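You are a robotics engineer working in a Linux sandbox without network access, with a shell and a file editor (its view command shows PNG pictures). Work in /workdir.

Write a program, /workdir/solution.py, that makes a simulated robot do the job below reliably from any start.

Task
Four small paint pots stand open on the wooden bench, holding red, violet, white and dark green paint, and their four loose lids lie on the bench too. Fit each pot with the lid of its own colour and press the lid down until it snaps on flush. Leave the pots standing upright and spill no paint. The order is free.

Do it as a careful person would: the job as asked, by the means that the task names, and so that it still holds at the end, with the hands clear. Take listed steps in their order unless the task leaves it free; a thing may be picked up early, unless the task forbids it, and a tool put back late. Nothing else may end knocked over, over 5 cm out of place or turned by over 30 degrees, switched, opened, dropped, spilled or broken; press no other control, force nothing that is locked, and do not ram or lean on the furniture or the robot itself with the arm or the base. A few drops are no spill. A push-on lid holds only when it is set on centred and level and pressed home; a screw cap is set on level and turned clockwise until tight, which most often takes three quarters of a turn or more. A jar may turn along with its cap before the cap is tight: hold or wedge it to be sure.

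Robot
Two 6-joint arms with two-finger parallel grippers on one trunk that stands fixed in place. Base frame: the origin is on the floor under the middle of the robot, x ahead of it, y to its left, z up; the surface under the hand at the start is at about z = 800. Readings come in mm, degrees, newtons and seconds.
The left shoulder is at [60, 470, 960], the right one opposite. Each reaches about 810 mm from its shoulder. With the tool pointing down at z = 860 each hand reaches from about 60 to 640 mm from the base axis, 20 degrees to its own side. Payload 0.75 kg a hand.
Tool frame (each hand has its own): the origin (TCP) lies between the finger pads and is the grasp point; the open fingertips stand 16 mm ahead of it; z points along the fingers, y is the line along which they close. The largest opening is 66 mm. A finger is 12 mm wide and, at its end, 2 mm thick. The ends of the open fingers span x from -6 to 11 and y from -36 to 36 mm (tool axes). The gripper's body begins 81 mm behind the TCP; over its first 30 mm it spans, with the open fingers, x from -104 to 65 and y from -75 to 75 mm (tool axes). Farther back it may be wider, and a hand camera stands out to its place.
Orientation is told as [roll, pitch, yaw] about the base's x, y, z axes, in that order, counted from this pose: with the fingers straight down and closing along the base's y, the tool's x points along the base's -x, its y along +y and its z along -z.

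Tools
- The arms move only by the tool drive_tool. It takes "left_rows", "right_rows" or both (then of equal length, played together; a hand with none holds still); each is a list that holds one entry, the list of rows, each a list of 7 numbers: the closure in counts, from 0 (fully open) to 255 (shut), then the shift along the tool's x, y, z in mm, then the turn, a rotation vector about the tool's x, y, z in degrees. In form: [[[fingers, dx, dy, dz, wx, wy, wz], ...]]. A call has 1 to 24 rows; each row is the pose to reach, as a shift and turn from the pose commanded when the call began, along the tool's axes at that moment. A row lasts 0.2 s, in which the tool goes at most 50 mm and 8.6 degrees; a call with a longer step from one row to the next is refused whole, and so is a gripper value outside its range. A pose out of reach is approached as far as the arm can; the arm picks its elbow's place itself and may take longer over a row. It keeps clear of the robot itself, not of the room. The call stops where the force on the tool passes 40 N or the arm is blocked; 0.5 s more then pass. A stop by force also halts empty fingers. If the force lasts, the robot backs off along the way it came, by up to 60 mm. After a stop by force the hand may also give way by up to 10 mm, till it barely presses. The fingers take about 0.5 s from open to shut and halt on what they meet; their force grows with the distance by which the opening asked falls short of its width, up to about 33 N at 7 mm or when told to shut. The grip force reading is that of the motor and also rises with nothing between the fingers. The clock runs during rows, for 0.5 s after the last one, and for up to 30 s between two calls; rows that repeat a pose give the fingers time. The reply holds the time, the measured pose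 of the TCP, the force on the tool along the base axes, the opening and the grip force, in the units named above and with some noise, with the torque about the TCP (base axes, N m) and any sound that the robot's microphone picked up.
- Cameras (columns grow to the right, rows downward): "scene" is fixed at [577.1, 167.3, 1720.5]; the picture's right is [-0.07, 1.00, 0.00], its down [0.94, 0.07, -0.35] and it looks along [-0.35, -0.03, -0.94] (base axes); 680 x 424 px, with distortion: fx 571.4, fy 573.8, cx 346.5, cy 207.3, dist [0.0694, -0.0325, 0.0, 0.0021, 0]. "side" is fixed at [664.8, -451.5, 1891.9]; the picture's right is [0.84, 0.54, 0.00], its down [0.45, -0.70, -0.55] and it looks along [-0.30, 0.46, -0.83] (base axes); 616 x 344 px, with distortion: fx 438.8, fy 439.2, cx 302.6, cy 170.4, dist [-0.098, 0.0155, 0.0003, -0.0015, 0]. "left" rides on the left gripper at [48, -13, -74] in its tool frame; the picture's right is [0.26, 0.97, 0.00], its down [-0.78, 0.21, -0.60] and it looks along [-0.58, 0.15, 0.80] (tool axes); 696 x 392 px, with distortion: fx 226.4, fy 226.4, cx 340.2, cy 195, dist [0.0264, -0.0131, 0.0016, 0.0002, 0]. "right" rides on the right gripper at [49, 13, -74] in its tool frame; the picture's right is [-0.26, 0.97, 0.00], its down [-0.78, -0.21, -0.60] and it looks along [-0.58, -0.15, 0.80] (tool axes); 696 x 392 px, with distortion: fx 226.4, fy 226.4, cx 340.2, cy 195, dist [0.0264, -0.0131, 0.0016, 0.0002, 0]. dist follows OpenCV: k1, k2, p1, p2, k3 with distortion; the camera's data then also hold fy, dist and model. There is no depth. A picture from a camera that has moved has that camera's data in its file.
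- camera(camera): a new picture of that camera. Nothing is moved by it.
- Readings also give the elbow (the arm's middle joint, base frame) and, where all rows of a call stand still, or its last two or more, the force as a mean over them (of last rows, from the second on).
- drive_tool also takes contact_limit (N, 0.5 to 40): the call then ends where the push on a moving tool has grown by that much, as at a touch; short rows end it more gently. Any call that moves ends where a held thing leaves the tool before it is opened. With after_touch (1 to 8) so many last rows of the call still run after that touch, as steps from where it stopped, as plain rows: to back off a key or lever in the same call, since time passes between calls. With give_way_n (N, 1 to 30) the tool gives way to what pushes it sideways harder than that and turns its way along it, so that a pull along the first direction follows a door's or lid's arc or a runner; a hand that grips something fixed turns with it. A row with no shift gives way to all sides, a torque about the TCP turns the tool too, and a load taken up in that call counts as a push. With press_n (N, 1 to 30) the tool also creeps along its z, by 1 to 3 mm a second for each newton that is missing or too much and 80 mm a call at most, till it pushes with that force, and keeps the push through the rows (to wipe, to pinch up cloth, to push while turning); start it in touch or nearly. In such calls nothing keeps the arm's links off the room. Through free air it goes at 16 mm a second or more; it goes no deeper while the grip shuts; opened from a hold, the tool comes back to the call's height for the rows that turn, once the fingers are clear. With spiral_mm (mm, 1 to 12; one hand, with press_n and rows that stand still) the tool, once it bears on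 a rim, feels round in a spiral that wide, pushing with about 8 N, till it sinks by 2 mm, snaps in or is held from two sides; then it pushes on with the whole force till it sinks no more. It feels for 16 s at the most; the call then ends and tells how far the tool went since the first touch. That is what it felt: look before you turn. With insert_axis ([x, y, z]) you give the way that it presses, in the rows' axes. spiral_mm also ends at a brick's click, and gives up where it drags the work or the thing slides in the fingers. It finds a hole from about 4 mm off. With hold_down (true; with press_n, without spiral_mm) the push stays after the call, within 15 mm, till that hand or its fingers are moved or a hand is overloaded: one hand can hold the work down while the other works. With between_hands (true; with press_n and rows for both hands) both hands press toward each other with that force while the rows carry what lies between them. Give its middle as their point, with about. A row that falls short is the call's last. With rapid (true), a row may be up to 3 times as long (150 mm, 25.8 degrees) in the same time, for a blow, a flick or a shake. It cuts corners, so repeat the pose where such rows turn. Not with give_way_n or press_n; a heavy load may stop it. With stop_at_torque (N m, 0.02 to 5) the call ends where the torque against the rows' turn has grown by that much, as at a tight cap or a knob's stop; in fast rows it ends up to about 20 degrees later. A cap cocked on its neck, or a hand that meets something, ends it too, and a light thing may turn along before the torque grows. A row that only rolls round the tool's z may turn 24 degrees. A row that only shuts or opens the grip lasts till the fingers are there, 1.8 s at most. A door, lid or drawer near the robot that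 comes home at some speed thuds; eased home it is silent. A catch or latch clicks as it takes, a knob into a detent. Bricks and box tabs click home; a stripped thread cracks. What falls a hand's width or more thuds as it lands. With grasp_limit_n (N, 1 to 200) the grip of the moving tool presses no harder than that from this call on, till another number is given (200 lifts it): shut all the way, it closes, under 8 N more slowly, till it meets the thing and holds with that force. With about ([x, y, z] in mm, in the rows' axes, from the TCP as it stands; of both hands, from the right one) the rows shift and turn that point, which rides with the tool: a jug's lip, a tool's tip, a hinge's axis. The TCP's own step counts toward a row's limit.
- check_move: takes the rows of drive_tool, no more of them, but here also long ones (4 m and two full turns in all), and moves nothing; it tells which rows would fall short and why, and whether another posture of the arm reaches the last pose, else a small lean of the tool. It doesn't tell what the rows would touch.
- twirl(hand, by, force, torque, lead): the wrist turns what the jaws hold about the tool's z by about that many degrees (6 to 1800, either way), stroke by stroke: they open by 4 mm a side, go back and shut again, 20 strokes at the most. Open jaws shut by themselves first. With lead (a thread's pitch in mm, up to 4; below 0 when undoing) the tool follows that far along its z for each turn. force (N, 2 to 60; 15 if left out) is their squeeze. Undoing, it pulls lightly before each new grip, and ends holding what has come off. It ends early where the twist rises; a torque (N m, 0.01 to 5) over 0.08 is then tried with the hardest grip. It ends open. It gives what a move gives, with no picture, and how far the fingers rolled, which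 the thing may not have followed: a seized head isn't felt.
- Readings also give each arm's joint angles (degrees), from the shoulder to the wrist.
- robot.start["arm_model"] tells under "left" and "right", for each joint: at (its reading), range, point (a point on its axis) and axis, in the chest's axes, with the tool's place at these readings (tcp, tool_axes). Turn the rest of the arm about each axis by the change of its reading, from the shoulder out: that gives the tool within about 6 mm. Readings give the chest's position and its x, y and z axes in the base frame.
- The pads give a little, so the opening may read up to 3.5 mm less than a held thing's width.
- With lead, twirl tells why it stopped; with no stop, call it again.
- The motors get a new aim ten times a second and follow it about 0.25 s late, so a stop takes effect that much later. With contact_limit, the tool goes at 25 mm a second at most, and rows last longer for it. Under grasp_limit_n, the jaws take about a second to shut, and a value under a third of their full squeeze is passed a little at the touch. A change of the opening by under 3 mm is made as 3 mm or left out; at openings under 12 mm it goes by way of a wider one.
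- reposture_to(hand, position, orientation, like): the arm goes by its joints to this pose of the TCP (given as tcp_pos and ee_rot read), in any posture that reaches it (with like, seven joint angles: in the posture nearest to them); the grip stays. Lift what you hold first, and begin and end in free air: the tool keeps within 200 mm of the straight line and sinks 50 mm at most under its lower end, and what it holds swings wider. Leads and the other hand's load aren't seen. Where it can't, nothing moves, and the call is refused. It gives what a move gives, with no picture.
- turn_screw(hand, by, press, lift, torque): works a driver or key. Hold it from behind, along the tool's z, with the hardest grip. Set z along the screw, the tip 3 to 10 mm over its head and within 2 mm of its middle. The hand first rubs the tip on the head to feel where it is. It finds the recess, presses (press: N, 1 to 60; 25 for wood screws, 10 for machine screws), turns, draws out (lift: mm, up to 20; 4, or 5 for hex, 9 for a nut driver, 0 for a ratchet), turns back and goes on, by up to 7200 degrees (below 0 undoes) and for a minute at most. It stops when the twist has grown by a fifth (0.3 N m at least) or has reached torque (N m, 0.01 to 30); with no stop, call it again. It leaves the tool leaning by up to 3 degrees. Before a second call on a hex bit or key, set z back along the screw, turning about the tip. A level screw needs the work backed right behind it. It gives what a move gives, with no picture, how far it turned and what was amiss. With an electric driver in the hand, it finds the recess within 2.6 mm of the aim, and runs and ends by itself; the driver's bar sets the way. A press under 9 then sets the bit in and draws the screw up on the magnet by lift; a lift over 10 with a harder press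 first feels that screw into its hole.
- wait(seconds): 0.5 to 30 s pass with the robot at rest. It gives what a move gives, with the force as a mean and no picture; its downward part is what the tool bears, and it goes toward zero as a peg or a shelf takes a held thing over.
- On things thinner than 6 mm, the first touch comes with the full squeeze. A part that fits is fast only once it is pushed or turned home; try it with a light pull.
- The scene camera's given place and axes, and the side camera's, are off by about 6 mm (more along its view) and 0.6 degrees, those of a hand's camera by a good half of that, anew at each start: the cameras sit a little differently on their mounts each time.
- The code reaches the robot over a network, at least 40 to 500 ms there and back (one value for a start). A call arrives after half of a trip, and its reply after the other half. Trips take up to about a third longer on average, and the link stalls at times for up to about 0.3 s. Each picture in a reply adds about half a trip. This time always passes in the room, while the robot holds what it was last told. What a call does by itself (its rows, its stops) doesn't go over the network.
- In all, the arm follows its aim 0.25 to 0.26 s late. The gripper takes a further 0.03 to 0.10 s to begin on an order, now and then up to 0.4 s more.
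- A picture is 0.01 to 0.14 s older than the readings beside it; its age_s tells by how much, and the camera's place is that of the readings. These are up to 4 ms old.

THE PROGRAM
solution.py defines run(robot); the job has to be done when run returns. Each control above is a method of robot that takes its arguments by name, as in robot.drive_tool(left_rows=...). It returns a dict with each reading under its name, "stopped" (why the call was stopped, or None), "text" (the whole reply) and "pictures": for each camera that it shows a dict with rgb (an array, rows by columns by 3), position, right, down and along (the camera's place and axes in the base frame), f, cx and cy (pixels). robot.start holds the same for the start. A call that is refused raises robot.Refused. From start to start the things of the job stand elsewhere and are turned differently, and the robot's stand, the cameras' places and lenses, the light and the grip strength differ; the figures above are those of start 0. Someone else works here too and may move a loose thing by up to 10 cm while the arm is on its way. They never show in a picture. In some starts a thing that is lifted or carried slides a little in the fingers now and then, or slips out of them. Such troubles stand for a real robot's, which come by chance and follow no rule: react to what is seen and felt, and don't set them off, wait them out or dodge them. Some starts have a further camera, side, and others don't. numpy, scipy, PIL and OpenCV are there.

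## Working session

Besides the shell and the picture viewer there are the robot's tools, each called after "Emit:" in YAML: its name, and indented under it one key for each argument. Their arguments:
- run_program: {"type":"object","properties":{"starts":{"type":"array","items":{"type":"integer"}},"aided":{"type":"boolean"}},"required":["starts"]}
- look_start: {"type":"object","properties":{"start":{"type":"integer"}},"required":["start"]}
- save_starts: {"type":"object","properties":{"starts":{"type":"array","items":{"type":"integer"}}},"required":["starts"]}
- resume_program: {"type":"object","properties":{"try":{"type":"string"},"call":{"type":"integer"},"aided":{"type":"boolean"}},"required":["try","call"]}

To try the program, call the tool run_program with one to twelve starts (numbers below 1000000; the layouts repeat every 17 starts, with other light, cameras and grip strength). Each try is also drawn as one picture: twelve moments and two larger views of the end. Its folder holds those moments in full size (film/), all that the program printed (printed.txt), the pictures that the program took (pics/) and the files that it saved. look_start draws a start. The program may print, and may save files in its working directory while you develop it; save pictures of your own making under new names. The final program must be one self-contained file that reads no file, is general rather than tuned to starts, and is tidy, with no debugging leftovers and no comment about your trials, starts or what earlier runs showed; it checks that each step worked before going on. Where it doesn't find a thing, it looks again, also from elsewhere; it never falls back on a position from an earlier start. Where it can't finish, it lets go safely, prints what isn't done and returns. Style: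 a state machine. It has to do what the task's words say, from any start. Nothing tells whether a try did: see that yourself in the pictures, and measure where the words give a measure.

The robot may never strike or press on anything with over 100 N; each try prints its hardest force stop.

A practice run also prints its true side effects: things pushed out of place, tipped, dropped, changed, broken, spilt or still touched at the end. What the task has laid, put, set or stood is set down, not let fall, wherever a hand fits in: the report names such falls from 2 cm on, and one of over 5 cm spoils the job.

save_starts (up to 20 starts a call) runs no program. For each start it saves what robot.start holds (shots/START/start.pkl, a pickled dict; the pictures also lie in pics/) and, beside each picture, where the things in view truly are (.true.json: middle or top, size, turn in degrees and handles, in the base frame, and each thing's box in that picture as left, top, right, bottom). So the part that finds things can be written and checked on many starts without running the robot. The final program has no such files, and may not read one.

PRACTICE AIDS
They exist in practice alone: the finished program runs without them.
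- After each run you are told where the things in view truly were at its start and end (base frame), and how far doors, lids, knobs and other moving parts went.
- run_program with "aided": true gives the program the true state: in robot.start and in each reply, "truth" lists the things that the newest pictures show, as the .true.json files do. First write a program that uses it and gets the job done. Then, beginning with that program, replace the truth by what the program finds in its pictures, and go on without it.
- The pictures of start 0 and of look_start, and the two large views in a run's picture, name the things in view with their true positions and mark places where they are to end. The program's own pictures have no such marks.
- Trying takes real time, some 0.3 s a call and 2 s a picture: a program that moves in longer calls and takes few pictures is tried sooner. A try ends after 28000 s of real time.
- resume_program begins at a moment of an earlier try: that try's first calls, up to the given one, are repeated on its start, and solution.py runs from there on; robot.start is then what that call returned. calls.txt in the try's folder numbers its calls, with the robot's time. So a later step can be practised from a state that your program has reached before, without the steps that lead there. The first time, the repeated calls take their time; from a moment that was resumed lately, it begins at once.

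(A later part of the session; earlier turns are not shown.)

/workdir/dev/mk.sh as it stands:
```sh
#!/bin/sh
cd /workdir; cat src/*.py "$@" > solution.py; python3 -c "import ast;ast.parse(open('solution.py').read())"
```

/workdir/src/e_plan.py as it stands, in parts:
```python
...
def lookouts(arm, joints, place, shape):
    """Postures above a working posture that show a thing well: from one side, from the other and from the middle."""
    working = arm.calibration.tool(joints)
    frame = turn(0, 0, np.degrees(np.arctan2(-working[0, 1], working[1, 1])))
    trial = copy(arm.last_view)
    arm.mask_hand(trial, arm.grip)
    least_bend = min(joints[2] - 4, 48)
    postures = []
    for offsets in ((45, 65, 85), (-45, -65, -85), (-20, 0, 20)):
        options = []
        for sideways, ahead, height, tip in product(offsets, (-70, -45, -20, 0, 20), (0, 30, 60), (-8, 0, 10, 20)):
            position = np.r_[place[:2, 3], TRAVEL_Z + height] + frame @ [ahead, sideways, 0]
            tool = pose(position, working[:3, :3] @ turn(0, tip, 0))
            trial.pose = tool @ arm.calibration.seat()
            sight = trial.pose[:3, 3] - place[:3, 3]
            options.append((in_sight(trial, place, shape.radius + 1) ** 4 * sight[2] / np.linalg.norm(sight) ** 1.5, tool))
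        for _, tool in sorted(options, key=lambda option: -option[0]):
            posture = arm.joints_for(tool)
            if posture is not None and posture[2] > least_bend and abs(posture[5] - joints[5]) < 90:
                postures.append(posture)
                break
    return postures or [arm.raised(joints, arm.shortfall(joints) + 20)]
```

```bash
cd /workdir && sed -i 's/least_bend = min(joints\[2\] - 4, 48)/least_bend = min(joints[2] - 4, 43)/' src/e_plan.py && cd dev && timeout 500 python3 t11.py 2>&1 | tail -16 | cut -c1-190; cd ..; dev/mk.sh dev/wrap.py
```

```text
 0 | l 0 c0.0 e95,114 10/24 10/26 10/35 | l 0 c0.0 e115,79 10/24 10/26 10/35 | r 24 c2.0 e97,56 10/30 10/41 10/31 | r 16 c1.3 e55,78 10/28 10/31 9/31 1.3
 2 | l 0 c0.0 e84,97 10/24 10/26 10/35 | l 0 c0.4 e108,52 10/24 3/46 10/33 | r 0 c0.2 e93,54 10/26 1/48 10/35 | r 0 c0.0 e61,99 10/26 10/24 10/35 1.2
 3 | l 0 c0.0 e71,86 10/24 10/26 10/35 | l 8 c0.4 e105,61 10/38 10/28 8/22 | r 0 c2.3 e103,78 10/26 10/24 10/35 | r 0 c0.0 e77,112 10/26 10/24 10/35 1.1
 4 | l 0 c0.3 e84,115 10/24 10/26 10/35 | l 0 c0.7 e108,73 10/23 10/26 10/35 | r 30 c3.3 e68,54 10/47 10/40 10/43 | r 0 c0.0 e61,99 10/26 10/24 10/35 1.2
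 5 | l 0 c0.0 e71,109 10/24 10/26 10/35 | l 0 c1.2 e100,53 10/23 10/35 10/35 | r 0 c0.2 e103,54 3/46 10/24 10/33 | r 0 c0.0 e77,83 10/26 10/24 10/35 1.2
 6 | l 0 c0.0 e71,88 10/24 10/26 10/35 | l 0 c0.3 e99,53 4/35 10/26 10/35 | r 24 c2.1 e118,61 10/30 10/39 10/31 | r 0 c0.0 e77,72 10/26 10/24 10/35 1.0
 7 | l 0 c0.0 e85,111 10/24 10/26 10/35 | l 0 c0.5 e105,62 6/29 10/26 10/35 | r 42 c10.7 e98,35 10/51 10/41 10/56 | r 30 c2.4 e55,58 10/39 10/40 10/34 1.6
 8 | l 0 c0.0 e84,107 10/24 10/26 10/35 | l 8 c0.7 e113,74 10/31 10/28 8/16 | r 8 c0.5 e99,80 10/28 10/24 9/13 | r 0 c0.0 e61,90 10/26 10/24 10/35 1.3
 9 | l 0 c0.0 e71,88 10/24 10/26 10/35 | l 16 c1.3 e110,54 10/39 10/30 9/30 | r 0 c1.6 e103,70 10/26 10/24 10/35 | r 0 c0.0 e77,108 10/26 10/24 10/35 1.1
10 | l 0 c0.0 e73,99 10/24 10/26 10/35 | l 0 c0.0 e97,59 10/23 10/26 10/35 | r 30 c3.3 e104,51 10/39 10/40 10/34 | r 16 c0.9 e63,60 10/30 10/31 9/31 1.5
11 | l 0 c0.0 e95,98 10/24 10/26 10/35 | l 0 c0.0 e115,62 10/24 8/25 10/35 | r 24 c5.6 e97,62 10/27 10/41 10/31 | r 16 c1.2 e55,113 10/28 10/22 9/31 1.3
12 | l 0 c0.0 e84,75 10/23 10/26 10/35 | l 8 c0.5 e113,57 10/31 10/28 8/22 | r 16 c2.7 e104,50 7/41 10/31 9/31 | r 0 c0.0 e61,105 10/26 10/24 10/35 1.2
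13 | l 0 c0.0 e85,85 10/24 10/26 10/35 | l 0 c0.0 e104,66 10/23 10/26 10/35 | l 36 c3.7 e53,77 10/31 10/35 10/33 | r 24 c1.9 e60,95 10/27 10/36 10/31 1.3
14 | l 0 c0.0 e84,86 10/24 10/26 10/35 | l 8 c0.5 e113,59 10/28 6/39 8/22 | r 8 c0.8 e99,53 10/28 10/31 9/22 | r 0 c0.0 e61,93 10/26 10/24 10/35 1.2
15 | l 0 c0.0 e84,98 10/24 10/26 10/35 | l 0 c0.0 e108,78 10/24 10/26 10/35 | r 16 c2.0 e81,60 10/30 10/31 9/31 | r 0 c0.0 e61,101 10/26 10/24 10/35 1.2
16 | l 0 c0.4 e95,92 10/24 10/26 10/35 | l 0 c0.0 e115,70 10/27 10/26 10/35 | l 30 c3.9 e60,87 10/40 10/22 10/17 | r 16 c1.0 e64,87 10/28 10/22 9/31 1.1
```

Emit:
run_program:
  starts: [0,2,4,7]
  aided: true

```text
start 0: the program ran to its end; ended at 939 s after 425 calls; force stops 0; side effects: none; picture: runs/019_start0/film.png
truly, at the start (base frame, mm): red paint pot middle [411.0, 381.0, 830.0], turned -138.0 degrees; violet paint pot middle [467.0, 197.0, 830.0], turned 81.0 degrees; white paint pot middle [472.0, 10.0, 830.0], turned 154.0 degrees; dark green paint pot middle [460.0, -117.0, 830.0], turned -94.0 degrees; white pot lid middle [370.0, -90.0, 804.0], turned -90.0 degrees; dark green pot lid middle [370.0, 30.0, 804.0], turned -90.0 degrees; red pot lid middle [370.0, 150.0, 804.0], turned -90.0 degrees; violet pot lid middle [370.0, 270.0, 804.0], turned -90.0 degrees; agate burnisher middle [518.0, -210.0, 806.0], turned 90.0 degrees; fine brush middle [436.0, 242.0, 803.0], turned -105.0 degrees; varnish brush middle [547.0, -223.0, 806.0], turned 90.0 degrees; bole brush middle [575.0, -220.0, 805.0], turned 90.0 degrees; finished olive panel middle [615.0, -15.0, 809.0], turned -92.0 degrees; flat gesso brush middle [625.0, -220.0, 808.0], turned 90.0 degrees; gilded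 panel middle [615.0, 125.0, 809.0], turned -89.0 degrees; gesso lid middle [725.0, -140.0, 858.0], turned -90.0 degrees
truly, at the end (base frame, mm): red paint pot middle [411.0, 381.0, 830.0], turned -138.0 degrees; violet paint pot middle [467.0, 197.0, 830.0], turned 81.0 degrees; white paint pot middle [472.0, 11.0, 830.0], turned 155.0 degrees; dark green paint pot middle [460.0, -117.0, 830.0], turned -94.0 degrees; red pot lid middle [244.0, 503.0, 804.0], turned -41.0 degrees; violet pot lid middle [471.0, 309.0, 806.0], turned 33.0 degrees; fine brush middle [437.0, 242.0, 803.0], turned -103.0 degrees; water mister trigger middle [575.0, -604.0, 980.0], turned to -0.0 degrees (shut 0.0, open 20.0); sanding block middle [570.0, -390.0, 815.0], turned 0.0 degrees; sponge middle [570.0, -470.0, 816.0]; dark green pot lid middle [460.0, -117.0, 860.0], turned -94.0 degrees; agate burnisher middle [518.0, -210.0, 806.0], turned 90.0 degrees; water mister middle [575.0, -635.0, 912.0], turned -90.0 degrees; teaspoon middle [565.0, -535.0, 807.0], turned 0.0 degrees; varnish brush middle [547.0, -223.0, 806.0], turned 90.0 degrees; stirring stick middle [515.0, -660.0, 802.0], turned -90.0 degrees
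truly, parts that move: light box power button slides from 0 (shut) to 2 (open) mm: -0 at the start, -0 to -0 on the way, -0 at the end; water mister trigger turns from 0 (shut) to 20 (open) degrees: -0 at the start, -0 to -0 on the way, -0 at the end
]
    bear 20 F[-4.7 -1.7 18.6] moved [-0.41 -0.51 -1.29] dq [ 0.    0.02  0.21 -0.05 -0.15 -0.11]
       heard: snap
    bear 26 F[13.5 12.2 27. ] moved [-0.61 -1.22 -2.56] dq [-0.01  0.12  0.27 -0.15 -0.11  0.  ]
[262] release dark green right 8 c0.0 q[ 40.  36.  73.   6.  63. -46.]
[264] check dark green right 8 c0.0 q[ 40.  36.  73.   6.  63. -46.]
    inspect lidded pot (array([ 448.38, -115.76,  862.91]), np.float64(-4.0)) was [ 448.77 -116.05] 
The dark green pot is closed.
[268] choose dark green right 8 c0.0 q[ 40.  36.  73.   6.  63. -46.]
[268] search dark green right 8 c0.0 q[ 40.  36.  73.   6.  63. -46.]
     {'red pot': [408, 376], 'vio pot': [462, 193], 'dar lidded pot': [449, -115], 'whi lidded pot': [468, 7]}
[290] choose dark green right 8 c0.0 q[ 40.  36.  73.   6.  63. -46.]
[290] search dark green right 8 c0.0 q[ 40.  36.  73.   6.  63. -46.]
     {'red pot': [407, 377], 'vio pot': [463, 193], 'dar lidded pot': [449, -116], 'whi lidded pot': [468, 7]}
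[320] choose dark green right 8 c0.0 q[ 40.  36.  73.   6.  63. -46.]
[320] search dark green right 8 c0.0 q[ 40.  36.  73.   6.  63. -46.]
     {'red pot': [408, 376], 'vio pot': [462, 193], 'dar lidded pot': [449, -116], 'whi lidded pot': [468, 7]}
[342] choose dark green right 8 c0.0 q[ 40.  36.  73.   6.  63. -46.]
[342] search dark green right 8 c0.0 q[ 40.  36.  73.   6.  63. -46.]
     {'red pot': [407, 377], 'vio pot': [463, 193], 'dar lidded pot': [449, -116], 'whi lidded pot': [468, 7]}
[372] choose dark green right 8 c0.0 q[ 40.  36.  73.   6.  63. -46.]
[372] search dark green right 8 c0.0 q[ 40.  36.  73.   6.  63. -46.]
     {'red pot': [408, 376], 'vio pot': [462, 193], 'dar lidded pot': [449, -115], 'whi lidded pot': [468, 7]}
[394] choose dark green right 8 c0.0 q[ 40.  36.  73.   6.  63. -46.]
[394] search dark green right 8 c0.0 q[ 40.  36.  73.   6.  63. -46.]
     {'red pot': [408, 377], 'vio pot': [463, 194], 'dar lidded pot': [449, -116], 'whi lidded pot': [468, 7]}
[424] choose dark green right 8 c0.0 q[ 40.  36.  73.   6.  63. -46.]
[424] search dark green right 8 c0.0 q[ 40.  36.  73.   6.  63. -46.]
[424] finish dark green right 8 c0.0 q[ 40.  36.  73.   6.  63. -46.]
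Not done: the red pot is not closed.
Not done: the violet pot is not closed.
calls 425 real 1260 {('pick', 'violet'): 1, ('landing', 'violet'): 8, 'setback': 2, ('pick', 'red'): 1, ('pick', 'white'): 1, ('landing', 'white'): 1, ('pick', 'dark green'): 1, ('landing', 'dark green'): 2, 'search': 7}

start 2: the program ran to its end; ended at 1446 s after 681 calls; force stops 0; side effects: none; picture: runs/019_start2/film.png
truly, at the start (base frame, mm): red paint pot middle [466.0, 331.0, 830.0], turned 89.0 degrees; violet paint pot middle [453.0, 77.0, 830.0], turned -90.0 degrees; white paint pot middle [451.0, -81.0, 830.0], turned 18.0 degrees; dark green paint pot middle [423.0, -256.0, 830.0], turned -3.0 degrees; violet pot lid middle [370.0, 220.0, 804.0], turned -90.0 degrees; white pot lid middle [370.0, -140.0, 804.0], turned -90.0 degrees; red pot lid middle [370.0, 100.0, 804.0], turned -90.0 degrees; dark green pot lid middle [370.0, -20.0, 804.0], turned -90.0 degrees; fine brush middle [490.0, 34.0, 803.0], turned 85.0 degrees; agate burnisher middle [518.0, -260.0, 806.0], turned 90.0 degrees; gessoed panel middle [615.0, 215.0, 809.0], turned -91.0 degrees; varnish brush middle [547.0, -273.0, 806.0], turned 90.0 degrees; gilded panel middle [615.0, 75.0, 809.0], turned -89.0 degrees; bole brush middle [575.0, -270.0, 805.0], turned 90.0 degrees; bare lime panel middle [615.0, 355.0, 809.0], turned -88.0 degrees; finished olive panel middle [615.0, -65.0, 809.0], turned -92.0 degrees
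truly, at the end (base frame, mm): red paint pot middle [467.0, 331.0, 830.0], turned 90.0 degrees; violet paint pot middle [453.0, 77.0, 830.0], turned -90.0 degrees; white paint pot middle [452.0, -81.0, 830.0], turned 19.0 degrees; dark green paint pot middle [422.0, -256.0, 830.0], turned -2.0 degrees; red pot lid middle [467.0, 331.0, 860.0], turned -1.0 degrees; dark green pot lid middle [422.0, -256.0, 860.0], turned 87.0 degrees; white pot lid middle [371.0, -138.0, 804.0], turned -88.0 degrees; agate burnisher middle [518.0, -260.0, 806.0], turned 90.0 degrees; sanding block middle [570.0, -440.0, 815.0], turned 0.0 degrees; water mister trigger middle [575.0, -654.0, 980.0], turned to -0.0 degrees (shut 0.0, open 20.0); sponge middle [570.0, -520.0, 816.0]; varnish brush middle [547.0, -273.0, 806.0], turned 90.0 degrees; bole brush middle [575.0, -270.0, 805.0], turned 90.0 degrees; violet pot lid middle [453.0, 72.0, 862.0], turned -91.0 degrees; bare lime panel middle [615.0, 355.0, 809.0], turned -88.0 degrees; teaspoon middle [565.0, -585.0, 807.0], turned 0.0 degrees
truly, parts that move: water mister trigger turns from 0 (shut) to 20 (open) degrees: -0 at the start, -0 to -0 on the way, -0 at the end; light box power button slides from 0 (shut) to 2 (open) mm: -0 at the start, -0 to -0 on the way, -0 at the end
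.08 -0.01] grip [-0.54  0.67 -0.93  0.41  3.14 -0.78] w52.7 [0.45, 0.36] T lid-pot [0. 0.] z 861.0 tilt 1 dyaw -1.0 pot [467.0, 331.0, 830.0] 0
[537] press red left 0 c0.0 q[20. 22. 96. -2. 63. 18.]
    bear 8 F[-0.7 -0.5 11.7] moved [ 0.   0.1 -0.2] dq [-0.01  0.01  0.02 -0.   -0.04 -0.01]
    bear 14 F[-3.1  1.8 15.9] moved [-0.01  0.3  -0.31] dq [ 0.01  0.03  0.03 -0.11 -0.02 -0.04]
       heard: snap
    bear 20 F[-0.4  0.1 22.5] moved [ 0.02  0.42 -1.49] dq [-0.11  0.15  0.08  0.14 -0.17 -0.18]
[541] release red left 0 c0.0 q[20. 22. 96. -2. 63. 18.]
[543] check red left 0 c0.0 q[20. 22. 96. -2. 63. 18.]
    inspect lidded pot (array([468.66, 326.39, 862.87]), np.float64(-2.0)) was [467.63 326.4 ] 
The red pot is closed.
[547] choose red left 0 c0.0 q[20. 22. 96. -2. 63. 18.]
[547] search red left 0 c0.0 q[20. 22. 96. -2. 63. 18.]
     {'whi pot': [451, -82], 'whi lid': [372, -138], 'dar lidded pot': [423, -256], 'red lidded pot': [468, 326], 'vio lidded pot': [453, 68]}
[576] choose red right 0 c0.0 q[20. 22. 96. -2. 63. 18.]
[576] search red right 0 c0.0 q[20. 22. 96. -2. 63. 18.]
     {'whi pot': [453, -82], 'whi lid': [372, -139], 'dar lidded pot': [423, -256], 'red lidded pot': [468, 326], 'vio pot': [451, 68]}
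[598] choose red right 0 c0.0 q[20. 22. 96. -2. 63. 18.]
[598] search red right 0 c0.0 q[20. 22. 96. -2. 63. 18.]
     {'whi pot': [452, -81], 'whi lid': [372, -138], 'dar lidded pot': [423, -257], 'red lidded pot': [468, 326], 'vio lidded pot': [453, 68]}
[628] choose red right 0 c0.0 q[20. 22. 96. -2. 63. 18.]
[628] search red right 0 c0.0 q[20. 22. 96. -2. 63. 18.]
     {'whi pot': [452, -82], 'whi lid': [372, -139], 'dar lidded pot': [423, -256], 'red lidded pot': [468, 326], 'vio pot': [451, 68]}
[650] choose red right 0 c0.0 q[20. 22. 96. -2. 63. 18.]
[650] search red right 0 c0.0 q[20. 22. 96. -2. 63. 18.]
     {'whi pot': [452, -81], 'whi lid': [372, -138], 'dar lidded pot': [423, -257], 'red lidded pot': [468, 326], 'vio lidded pot': [452, 68]}
[680] choose red right 0 c0.0 q[20. 22. 96. -2. 63. 18.]
[680] search red right 0 c0.0 q[20. 22. 96. -2. 63. 18.]
[680] finish red right 0 c0.0 q[20. 22. 96. -2. 63. 18.]
Not done: the violet pot is not closed.
Not done: the white pot is not closed.
calls 681 real 1803 {('pick', 'white'): 5, ('landing', 'white'): 13, 'setback': 5, ('pick', 'dark green'): 3, ('pick', 'violet'): 1, ('landing', 'violet'): 1, ('pick', 'red'): 2, ('landing', 'red'): 6, 'search': 7, ('landing', 'dark green'): 6}

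start 4: the program ran to its end; ended at 803 s after 396 calls; force stops 0; side effects: none; picture: runs/019_start4/film.png
truly, at the start (base frame, mm): red paint pot middle [376.0, 308.0, 830.0], turned 64.0 degrees; violet paint pot middle [481.0, 185.0, 830.0], turned 45.0 degrees; white paint pot middle [443.0, 59.0, 830.0], turned 122.0 degrees; dark green paint pot middle [425.0, -259.0, 830.0], turned 4.0 degrees; violet pot lid middle [370.0, 220.0, 804.0], turned -90.0 degrees; fine brush middle [470.0, 240.0, 803.0], turned -147.0 degrees; red pot lid middle [370.0, 100.0, 804.0], turned -90.0 degrees; dark green pot lid middle [370.0, -20.0, 804.0], turned -90.0 degrees; white pot lid middle [370.0, -140.0, 804.0], turned -90.0 degrees; gessoed panel middle [615.0, 215.0, 809.0], turned -91.0 degrees; bare lime panel middle [615.0, 355.0, 809.0], turned -88.0 degrees; gilded panel middle [615.0, 75.0, 809.0], turned -89.0 degrees; gilding drawer middle [469.0, 107.0, 670.0], slid to 0.0 (shut 0.0, open 340.0); agate burnisher middle [518.0, -260.0, 806.0], turned 90.0 degrees; brush drawer middle [469.0, 462.0, 670.0], slid to 0.0 (shut 0.0, open 340.0); finished olive panel middle [615.0, -65.0, 809.0], turned -92.0 degrees
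truly, at the end (base frame, mm): red paint pot middle [376.0, 307.0, 830.0], turned 63.0 degrees; violet paint pot middle [482.0, 184.0, 830.0], turned 45.0 degrees; white paint pot middle [443.0, 59.0, 830.0], turned 122.0 degrees; dark green paint pot middle [425.0, -259.0, 830.0], turned 4.0 degrees; red pot lid middle [376.0, 307.0, 860.0], turned -116.0 degrees; dark green pot lid middle [457.0, -370.0, 804.0], turned 117.0 degrees; fine brush middle [470.0, 240.0, 803.0], turned -147.0 degrees; violet pot lid middle [482.0, 184.0, 860.0], turned 135.0 degrees; agate burnisher middle [518.0, -260.0, 806.0], turned 90.0 degrees; sanding block middle [570.0, -440.0, 815.0], turned 0.0 degrees; water mister trigger middle [575.0, -654.0, 980.0], turned to -0.0 degrees (shut 0.0, open 20.0); sponge middle [570.0, -520.0, 816.0]; varnish brush middle [547.0, -273.0, 806.0], turned 90.0 degrees; bole brush middle [575.0, -270.0, 805.0], turned 90.0 degrees; bare lime panel middle [615.0, 355.0, 809.0], turned -88.0 degrees; brush drawer middle [469.0, 462.0, 670.0], slid to 0.0 (shut 0.0, open 340.0)
truly, parts that move: gilding drawer slides from 0 (shut) to 340 (open) mm: 0 at the start, 0 to 0 on the way, 0 at the end; brush drawer slides from 0 (shut) to 340 (open) mm: 0 at the start, 0 to 0 on the way, 0 at the end; water mister trigger turns from 0 (shut) to 20 (open) degrees: -0 at the start, -0 to -0 on the way, -0 at the end; light box power button slides from 0 (shut) to 2 (open) mm: -0 at the start, -0 to -0 on the way, -0 at the end; card drawer slides from 0 (shut) to 340 (open) mm: 0 at the start, 0 to 0 on the way, 0 at the end
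 press white right 30 c0.9 q[ 57.  50.  49. -12.  56.  28.]
    bear 8 F[ 6.7 13.  13.2] moved [-0.   -0.49 -0.39] dq [-0.07 -0.06  0.17  0.17 -0.07 -0.32]
       heard: snap
    bear 14 F[ 5.   7.6 17. ] moved [-0.81 -0.99 -1.69] dq [-0.05 -0.    0.21  0.27  0.12 -0.25]
[233] release white right 30 c0.9 q[ 57.  50.  49. -12.  56.  28.]
[235] check white right 30 c0.9 q[ 57.  50.  49. -12.  56.  28.]
    inspect lidded pot (array([441.79,  60.68, 862.78]), np.float64(31.9)) was [441.6  61. ] 
The white pot is closed.
[239] choose white right 30 c0.9 q[ 57.  50.  49. -12.  56.  28.]
[239] search white right 30 c0.9 q[ 57.  50.  49. -12.  56.  28.]
     {'dar pot': [426, -257], 'vio lidded pot': [490, 185], 'red lidded pot': [384, 308], 'whi lidded pot': [452, 60]}
[261] choose white right 30 c0.9 q[ 57.  50.  49. -12.  56.  28.]
[261] search white right 30 c0.9 q[ 57.  50.  49. -12.  56.  28.]
     {'dar pot': [424, -257], 'vio lidded pot': [490, 186], 'red pot': [382, 309], 'whi lidded pot': [452, 60]}
[291] choose white right 30 c0.9 q[ 57.  50.  49. -12.  56.  28.]
[291] search white right 30 c0.9 q[ 57.  50.  49. -12.  56.  28.]
     {'dar pot': [426, -257], 'vio lidded pot': [490, 185], 'red lidded pot': [384, 308], 'whi lidded pot': [452, 60]}
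[313] choose white right 30 c0.9 q[ 57.  50.  49. -12.  56.  28.]
[313] search white right 30 c0.9 q[ 57.  50.  49. -12.  56.  28.]
     {'dar pot': [424, -257], 'vio lidded pot': [490, 185], 'red pot': [382, 308], 'whi lidded pot': [452, 60]}
[343] choose white right 30 c0.9 q[ 57.  50.  49. -12.  56.  28.]
[343] search white right 30 c0.9 q[ 57.  50.  49. -12.  56.  28.]
     {'dar pot': [426, -257], 'vio lidded pot': [490, 185], 'red lidded pot': [384, 308], 'whi lidded pot': [452, 60]}
[365] choose white right 30 c0.9 q[ 57.  50.  49. -12.  56.  28.]
[365] search white right 30 c0.9 q[ 57.  50.  49. -12.  56.  28.]
     {'dar pot': [424, -257], 'vio lidded pot': [491, 185], 'red pot': [382, 308], 'whi lidded pot': [452, 60]}
[395] choose white right 30 c0.9 q[ 57.  50.  49. -12.  56.  28.]
[395] search white right 30 c0.9 q[ 57.  50.  49. -12.  56.  28.]
[395] finish white right 30 c0.9 q[ 57.  50.  49. -12.  56.  28.]
Not done: the red pot is not closed.
Not done: the dark green pot is not closed.
calls 396 real 991 {('pick', 'dark green'): 1, 'setback': 2, ('pick', 'red'): 1, ('landing', 'red'): 1, ('pick', 'violet'): 1, ('landing', 'violet'): 5, ('pick', 'white'): 1, ('landing', 'white'): 1, 'search': 7}

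start 7: the program ran to its end; ended at 1410 s after 621 calls; force stops 0; side effects: none; picture: runs/019_start7/film.png
truly, at the start (base frame, mm): red paint pot middle [412.0, 343.0, 830.0], turned -63.0 degrees; violet paint pot middle [490.0, 149.0, 830.0], turned 89.0 degrees; white paint pot middle [518.0, 74.0, 830.0], turned 113.0 degrees; dark green paint pot middle [524.0, -12.0, 830.0], turned -141.0 degrees; white pot lid middle [420.0, -90.0, 804.0], turned -90.0 degrees; dark green pot lid middle [420.0, 30.0, 804.0], turned -90.0 degrees; red pot lid middle [419.0, 150.0, 804.0], turned -91.0 degrees; violet pot lid middle [420.0, 270.0, 804.0], turned -90.0 degrees; agate burnisher middle [568.0, -210.0, 806.0], turned 90.0 degrees; fine brush middle [454.0, 189.0, 803.0], turned -96.0 degrees; varnish brush middle [597.0, -223.0, 806.0], turned 90.0 degrees; finished olive panel middle [665.0, -15.0, 809.0], turned -92.0 degrees; bole brush middle [625.0, -220.0, 805.0], turned 90.0 degrees; flat gesso brush middle [675.0, -220.0, 808.0], turned 90.0 degrees; gilded panel middle [665.0, 125.0, 809.0], turned -89.0 degrees; gilding drawer middle [519.0, 157.0, 670.0], slid to 0.0 (shut 0.0, open 340.0)
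truly, at the end (base frame, mm): red paint pot middle [412.0, 343.0, 830.0], turned -63.0 degrees; violet paint pot middle [489.0, 149.0, 830.0], turned 88.0 degrees; white paint pot middle [520.0, 74.0, 830.0], turned 109.0 degrees; dark green paint pot middle [524.0, -9.0, 830.0], turned -140.0 degrees; red pot lid middle [417.0, 338.0, 862.0], turned -62.0 degrees; fine brush middle [453.0, 188.0, 803.0], turned -94.0 degrees; violet pot lid middle [489.0, 149.0, 860.0], turned 88.0 degrees; water mister trigger middle [625.0, -604.0, 980.0], turned to -0.0 degrees (shut 0.0, open 20.0); sanding block middle [620.0, -390.0, 815.0], turned 0.0 degrees; sponge middle [620.0, -470.0, 816.0]
truly, parts that move: gilding drawer slides from 0 (shut) to 340 (open) mm: 0 at the start, 0 to 0 on the way, 0 at the end; water mister trigger turns from 0 (shut) to 20 (open) degrees: -0 at the start, -0 to -0 on the way, -0 at the end; light box power button slides from 0 (shut) to 2 (open) mm: -0 at the start, -0 to -0 on the way, -0 at the end; brush drawer slides from 0 (shut) to 340 (open) mm: 0 at the start, 0 to 0 on the way, 0 at the end; card drawer slides from 0 (shut) to 340 (open) mm: 0 at the start, 0 to 0 on the way, 0 at the end
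ook 476  w65.9 [] 
    bear 0 F[-2.6 -3.7  0.6] moved [1.69 0.9  2.49] dq [ 0.   -0.16 -0.19  0.06 -0.1   0.1 ]
    look 480 lid-goal [ 0.49 -0.48  0.48  0.37 -0.06 -0.13] grip [ 1.03  1.26 -0.66 -0.08 -0.39  0.07] w52.6 [0.59, 0.68] 
[481] find_pot white right 42 c3.5 q[  33.   35.   98.   65.   39. -104.]
find_pot: the white pot is not where it was, or is out of reach
[481] recover white right 42 c3.5 q[  33.   35.   98.   65.   39. -104.]
    bear 0 F[ 3.1  1.6 -3. ] moved [0.85 1.01 0.87] dq [-0.02  0.07 -0.2   0.31  0.1  -0.27]
[486] choose white right 42 c3.5 q[  33.   35.   98.   65.   39. -104.]
[486] search white right 42 c3.5 q[  33.   35.   98.   65.   39. -104.]
     {'red lidded pot': [418, 336], 'vio lidded pot': [487, 147], 'whi pot': [519, 71], 'whi lid': [431, -89], 'dar lidded pot': [532, -18]}
[516] choose white right 42 c3.5 q[  33.   35.   98.   65.   39. -104.]
[516] search white right 42 c3.5 q[  33.   35.   98.   65.   39. -104.]
     {'red lidded pot': [417, 336], 'vio lidded pot': [487, 147], 'whi pot': [519, 71], 'whi lid': [431, -89], 'dar lidded pot': [533, -18]}
[538] choose white right 42 c3.5 q[  33.   35.   98.   65.   39. -104.]
[538] search white right 42 c3.5 q[  33.   35.   98.   65.   39. -104.]
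     {'red lidded pot': [418, 336], 'vio lidded pot': [488, 147], 'whi pot': [519, 72], 'whi lid': [431, -89], 'dar lidded pot': [532, -18]}
[568] choose white right 42 c3.5 q[  33.   35.   98.   65.   39. -104.]
[568] search white right 42 c3.5 q[  33.   35.   98.   65.   39. -104.]
     {'red lidded pot': [417, 336], 'vio lidded pot': [487, 147], 'whi pot': [518, 71], 'whi lid': [431, -89], 'dar lidded pot': [532, -18]}
[590] choose white right 42 c3.5 q[  33.   35.   98.   65.   39. -104.]
[590] search white right 42 c3.5 q[  33.   35.   98.   65.   39. -104.]
     {'red lidded pot': [417, 336], 'vio lidded pot': [487, 147], 'whi pot': [519, 73], 'whi lid': [431, -89], 'dar lidded pot': [532, -18]}
[620] choose white right 42 c3.5 q[  33.   35.   98.   65.   39. -104.]
[620] search white right 42 c3.5 q[  33.   35.   98.   65.   39. -104.]
[620] finish white right 42 c3.5 q[  33.   35.   98.   65.   39. -104.]
Not done: the red pot is not closed.
Not done: the white pot is not closed.
calls 621 real 1897 {('pick', 'red'): 1, ('landing', 'red'): 4, 'setback': 7, ('pick', 'violet'): 2, ('landing', 'violet'): 6, ('pick', 'dark green'): 1, ('landing', 'dark green'): 2, ('pick', 'white'): 5, 'search': 7, ('landing', 'white'): 4}
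```

```bash
cd /workdir; grep -v "choose\|search\|{'" runs/019_start0/printed.txt | cut -c1-215 | head -90; cat runs/019_start0/calls.txt | sed -n 40,44p
```

```text
[0] prepare None left None 
[44] find_lid violet left 0 c0.1 q[ 34.  19. 115.  -1.  47. -52.]
    inspect lid (array([366.86, 266.72, 806.57]), np.float64(-0.4)) was [366. 266.] 
[48] grasp violet left 0 c0.2 q[ 34.  19. 115.  -1.  46. -53.]
    look 51  w65.9 [] 
    bear 0 F[-7.1  4.2 -0.7] moved [ 0.45 -0.85  0.43] dq [ 0.07  0.   -0.12  0.01  0.    0.03]
    look 55 lid-goal [ 0.71  0.7  -0.93  0.05 -0.13 -0.03] grip [ 2.17 -0.09 -0.88 -0.3   0.05 -0.01] w52.6 [0.42, 0.65] 
[56] find_pot violet left 0 c0.2 q[ 34.  19. 115.  -1.  46. -53.]
    inspect pot (array([463.25, 193.07, 859.63]), np.float64(-9.9)) was [461. 193.] 4.18  82.19] grip [ 2.14 -0.07 -0.79 -0.42  0.06 -0.28]
[62] set_on violet left 0 c0.0 q[34. 33. 78. -1. 69. 28.]
    look 65 lid-goal [ 3.09 -1.77 22.01 -1.84 -1.96 -0.43] grip [2.13 0.04 0.21 0.03 0.05 0.03] w52.6 [0.52, 0.52, 0.48, 0.48, 0.58, 0.58, 0.49, 0.49] T lid-pot [ 3. -2.] z 883.0 tilt 3 dyaw -1.0 pot [467.0, 197.0, 
    line_up 5 calls [-0.11 -0.45  0.   -0.49 -0.43  0.02] gap 8.2
    bear 0 F[-7.5  4.7  0. ] moved [0.69 0.   6.11] dq [-0.02 -0.59 -0.22 -0.07  0.43  0.01]
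    look 73 lid-goal [ 0.12 -0.17  3.34 -0.61  0.72 -0.07] grip [ 2.14  0.01 -0.04  0.39  1.21  0.12] w52.6 [0.47, 0.47] T lid-pot [ 1. -1.] z 864.0 tilt 0 dyaw 0.0 pot [467.0, 197.0, 830.0] 0
[74] set_on violet left 0 c0.0 q[34. 33. 78. -1. 69. 28.]
    look 78 lid-goal [ 2.89 -1.51 21.14 -1.19 -2.12 -0.02] grip [2.1  0.04 0.13 0.17 1.15 0.06] w52.6 [0.48, 0.48] T lid-pot [ 3. -2.] z 882.0 tilt 3 dyaw 0.0 pot [467.0, 197.0, 830.0] 0
    line_up 0 calls [-0.11  0.08  0.   -0.07  0.22 -0.11] gap 12.0
    bear 0 F[-5.8  4.6 -1.1] moved [ 1.08 -0.83  5.83] dq [ 0.02 -0.65 -0.05 -0.02 -0.03  0.04]
    look 81 lid-goal [ 0.61 -0.51  2.88 -0.17  0.48 -0.18] grip [2.06 0.01 0.05 0.18 1.73 0.15] w52.6 [0.47, 0.47] T lid-pot [ 1. -1.] z 864.0 tilt 0 dyaw 0.0 pot [467.0, 197.0, 830.0] 0
[82] find_pot violet left 0 c0.0 q[34. 33. 78. -1. 69. 28.]
    inspect pot (array([463.59, 192.66, 859.5 ]), np.float64(-10.4)) was [463.25 193.07] 1.97 -87.97] grip [ 2.16 -0.28 -0.34 -0.67  2.14 -0.94]
[89] set_on violet left 0 c0.0 q[34. 31. 81. -2. 66. 27.]
    look 92 lid-goal [ 2.31 -2.02 21.09 -2.16 -2.2  -1.44] grip [2.02 0.01 0.13 0.11 1.78 0.24] w52.6 [0.73, 0.73, 0.6, 0.53, 0.49, 0.49, 0.48, 0.48] T lid-pot [ 3. -3.] z 882.0 tilt 3 dyaw -2.0 pot [467.0, 197.0, 8
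    line_up 3 calls [-0.31 -0.17  0.    0.07 -0.07  0.33] gap 11.1
    bear 0 F[-6.1  5.2 -0.1] moved [ 0.86 -0.55  5.87] dq [ 0.   -0.79  0.18 -0.03 -0.24  0.04]
    look 98 lid-goal [ 0.19 -0.51  2.91 -0.2   0.22  0.45] grip [ 1.99 -0.04  0.06  0.23  2.47  0.15] w52.6 [0.48, 0.48] T lid-pot [ 0. -1.] z 864.0 tilt 0 dyaw 0.0 pot [467.0, 197.0, 830.0] 0
[99] set_on violet left 0 c0.0 q[34. 31. 81. -2. 66. 27.]
    look 103 lid-goal [ 2.57 -2.28 22.04 -1.4  -1.88 -0.06] grip [ 1.98 -0.02  0.1   0.08  2.57  0.19] w52.6 [0.45, 0.45] T lid-pot [ 3. -3.] z 883.0 tilt 3 dyaw -1.0 pot [467.0, 197.0, 830.0] 0
    line_up 0 calls [ 0.07  0.19  0.    0.08 -0.02 -0.11] gap 11.8
    bear 0 F[-11.3   6.9  -1.4] moved [ 1.35 -0.92  5.95] dq [ 0.01 -0.73  0.07 -0.03 -0.26  0.06]
    look 106 lid-goal [ 1.04 -0.48  3.07 -0.29  0.55 -0.18] grip [ 1.98 -0.04 -0.06  0.34  3.6   0.29] w52.6 [0.47, 0.47] T lid-pot [ 1. -1.] z 864.0 tilt 0 dyaw -1.0 pot [467.0, 197.0, 830.0] 0
[107] find_pot violet left 0 c0.0 q[34. 31. 81. -2. 66. 27.]
    inspect pot (array([463.39, 192.89, 859.53]), np.float64(-9.6)) was [463.59 192.66] 6.08 -89.65] grip [ 1.8  -0.05  0.23 -0.39  3.03  0.03]
[114] set_on violet left 0 c0.0 q[35. 31. 82. -2. 65. 29.]
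    look 117 lid-goal [ 3.26 -1.81 24.94 -1.79 -1.65 -0.24] grip [1.94 0.01 0.03 0.09 3.46 0.25] w52.6 [0.7, 0.7, 0.59, 0.59, 0.61, 0.61, 0.47, 0.47] T lid-pot [ 4. -2.] z 885.0 tilt 3 dyaw 0.0 pot [467.0, 197.0, 83
    line_up 1 calls [-0.13  0.29  0.    0.14  0.1  -0.14] gap 10.9
    bear 0 F[-14.    8.2  -1.3] moved [ 1.13 -0.96  6.39] dq [ 0.01 -0.59 -0.27  0.01  0.26 -0.06]
    look 121 lid-goal [ 0.57 -0.44  3.51 -0.09  0.69 -0.21] grip [ 1.93 -0.06 -0.11  0.3   4.24  0.25] w52.6 [0.48, 0.48] T lid-pot [ 1. -1.] z 864.0 tilt 1 dyaw 0.0 pot [467.0, 197.0, 830.0] 0
[122] set_on violet left 0 c0.0 q[35. 31. 82. -2. 65. 29.]
    look 126 lid-goal [ 2.41 -1.77 19.85 -1.13 -1.75 -0.2 ] grip [ 1.92 -0.03 -0.09  0.11  4.31  0.38] w52.6 [0.49, 0.49] T lid-pot [ 2. -2.] z 880.0 tilt 2 dyaw 0.0 pot [467.0, 197.0, 830.0] 0
    line_up 2 calls [ 0.19 -0.32  0.   -0.13  0.12  0.13] gap 10.4
    bear 0 F[1.3 1.1 1.9] moved [ 0.97 -0.21  5.96] dq [-0.01 -0.73  0.07 -0.1  -0.05 -0.02]
    look 131 lid-goal [ 0.78 -0.26  2.96 -0.19  0.32  0.27] grip [ 1.9  -0.05 -0.11  0.12  4.86  0.18] w52.6 [0.5, 0.5] T lid-pot [ 1. -1.] z 864.0 tilt 0 dyaw 0.0 pot [467.0, 197.0, 830.0] 0
[132] find_pot violet left 0 c0.0 q[35. 31. 82. -2. 65. 29.]
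    inspect pot (array([463.36, 192.94, 859.7 ]), np.float64(-10.3)) was [463.39 192.89] 9.31   0.62] grip [ 1.94 -0.16 -0.4  -0.67  4.9  -0.28]
[139] set_on violet left 0 c0.0 q[35. 30. 84. -3. 62. 29.]
    look 142 lid-goal [ 3.03 -1.53 20.55 -2.   -1.68 -0.66] grip [ 1.88  0.05 -0.12  0.08  5.04  0.29] w52.6 [0.48, 0.48, 0.49, 0.49, 0.51, 0.51, 0.44, 0.44] T lid-pot [ 3. -2.] z 881.0 tilt 3 dyaw -1.0 pot [467.0, 
    line_up 2 calls [-0.34  0.03  0.   -0.26  0.32  0.25] gap 10.4
    bear 0 F[-3.8  4.3  0.2] moved [ 0.36 -0.4   6.22] dq [ 0.02 -0.85  0.22 -0.01 -0.13 -0.03]
    look 147 lid-goal [-0.31 -0.22  3.12 -0.55 -0.31  0.17] grip [ 1.81 -0.06 -0.03  0.1   4.75  0.31] w52.6 [0.5, 0.5] T lid-pot [-1.  0.] z 864.0 tilt 0 dyaw 0.0 pot [467.0, 197.0, 830.0] 0
[148] set_on violet left 0 c0.0 q[35. 30. 84. -3. 62. 29.]
    look 152 lid-goal [ 2.51 -2.18 18.68 -1.66 -2.76 -2.28] grip [2.48 0.03 3.25 0.31 4.1  2.56] w52.6 [0.39, 0.51] T lid-pot [ 3. -3.] z 879.0 tilt 3 dyaw -3.0 pot [467.0, 197.0, 830.0] 0
    line_up 1 calls [-0.14  0.28  0.   -0.05  0.2  -0.03] gap 10.4
    bear 0 F[-13.8   8.9  -1.4] moved [ 0.78 -0.46  6.74] dq [ 0.02 -0.78 -0.01 -0.07  0.08 -0.02]
    look 156 lid-goal [ 0.3   0.06  3.72 -0.23  0.37 -0.  ] grip [2.47 0.   3.24 0.42 4.59 2.48] w52.6 [0.49, 0.49] T lid-pot [1. 0.] z 864.0 tilt 0 dyaw -1.0 pot [467.0, 197.0, 830.0] 0
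[157] find_pot violet left 0 c0.0 q[35. 30. 84. -3. 62. 29.]
      STOP 163 stopped in row 6 (left hand): the held thing left the tool; the commanded pose is now the measured one
find_pot: the lid is not seen between the fingers
[165] recover violet left 0 c0.0 q[35. 30. 84. -3. 62. 29.]
[166] find_lid red left 0 c0.2 q[47. 30. 95. -1. 55. 50.]
    inspect lid (array([366.23, 146.76, 806.76]), np.float64(-0.5)) was [366. 146.] 
[170] grasp red left 0 c0.3 q[46. 30. 95. -1. 55. 50.]
    look 173  w65.7 [0.72, 0.72, 0.67, 0.67] 
    bear 0 F[-4.5  4.  -3.6] moved [0.8  0.74 3.12] dq [-0.   -0.56  0.3  -0.38 -0.15  0.04]
    look 177 lid-goal [ 0.03  0.47 -0.16 -0.43  0.01  0.07] grip [ 1.14 -0.03  1.3   0.43  0.34 -0.41] w52.6 [0.72, 0.72] 
[178] find_pot red left 0 c0.3 q[46. 30. 95. -1. 55. 50.]
      STOP 183 stopped in row 6 (left hand): the held thing left the tool; the commanded pose is now the measured one
find_pot: the lid is not seen between the fingers
[185] recover red left 0 c0.3 q[46. 30. 95. -1. 55. 50.]
[187] find_lid white right 24 c1.4 q[ 61.  31.  98. -32.  41.  84.]
    inspect lid (array([358.96, -88.98, 807.09]), np.float64(0.1)) was [358. -89.] 
[191] grasp white right 24 c1.4 q[ 61.  31.  98. -31.  41.  83.]
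    look 194  w65.9 [0.59, 0.56, 0.58, 0.58] 
    bear 0 F[ -5.6 -10.6   1.3] moved [-0.2   0.15  3.12] dq [ 0.07 -0.44  0.13 -0.08  0.13  0.2 ]
    look 198 lid-goal [-0.43  1.89 -0.   -0.04  0.16  0.2 ] grip [ 0.6   0.82  1.22  0.09  0.23 -0.32] w52.6 [0.76, 0.76] 
[199] find_pot white right 24 c1.4 q[ 61.  31.  98. -31.  41.  83.]
    inspect pot (array([459.76,  10.94, 860.69]), np.float64(-27.0)) was [468.   7.] 7.62  58.87] grip [ 0.46  0.75  1.64  0.76 -0.13  0.46]
[205] set_on white right 24 c0.0 q[ 48.  45.  59.   8.  51. -19.]
    look 208 lid-goal [ 0.89  1.38 21.06  1.19 -0.78  0.86] grip [ 0.61  0.83  1.5  -0.11  0.15 -0.12] w52.6 [0.6, 0.6, 0.58, 0.58, 0.45, 0.45, 0.59, 0.59] T lid-pot [1. 2.] z 881.0 tilt 2 dyaw 0.0 pot [472.0, 10.0,
    line_up 1 calls [ 0.   -0.04  0.   -0.08 -0.32  0.28] gap 9.4
    bear 0 F[-0.7 -2.1 -0.3] moved [1.47 0.69 4.17] dq [-0.02 -0.28 -0.15 -0.15 -0.11  0.01]
    look 212 lid-goal [ 1.28  0.42  1.19 -0.73  0.19  0.77] grip [ 0.54  0.83  1.53 -0.65  1.18 -0.43] w52.6 [0.59, 0.59] T lid-pot [0. 0.] z 861.0 tilt 1 dyaw -2.0 pot [473.0, 11.0, 830.0] 0
[212] press white right 24 c0.0 q[ 48.  45.  59.   8.  51. -19.]
    bear 8 F[ 5.2  5.5 13.8] moved [-0.19  0.19 -0.8 ] dq [ 0.06  0.04  0.09 -0.14 -0.16  0.31]
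       heard: snap
    bear 14 F[ 0.4  1.5 15.5] moved [-0.43 -0.5  -2.07] dq [-0.06  0.14  0.09  0.22  0.02 -0.39]
[215] release white right 24 c0.0 q[ 48.  45.  59.   8.  51. -19.]
[217] check white right 24 c0.0 q[ 48.  45.  59.   8.  51. -19.]
    inspect lidded pot (array([460.39,  12.05, 863.22]), np.float64(-26.4)) was [459.76  10.94] 
The white pot is closed.
40 67.6 s drive_tool
41 67.8 s camera
42 71.7 s drive_tool
43 71.9 s camera
44 97.2 s reposture_to
```

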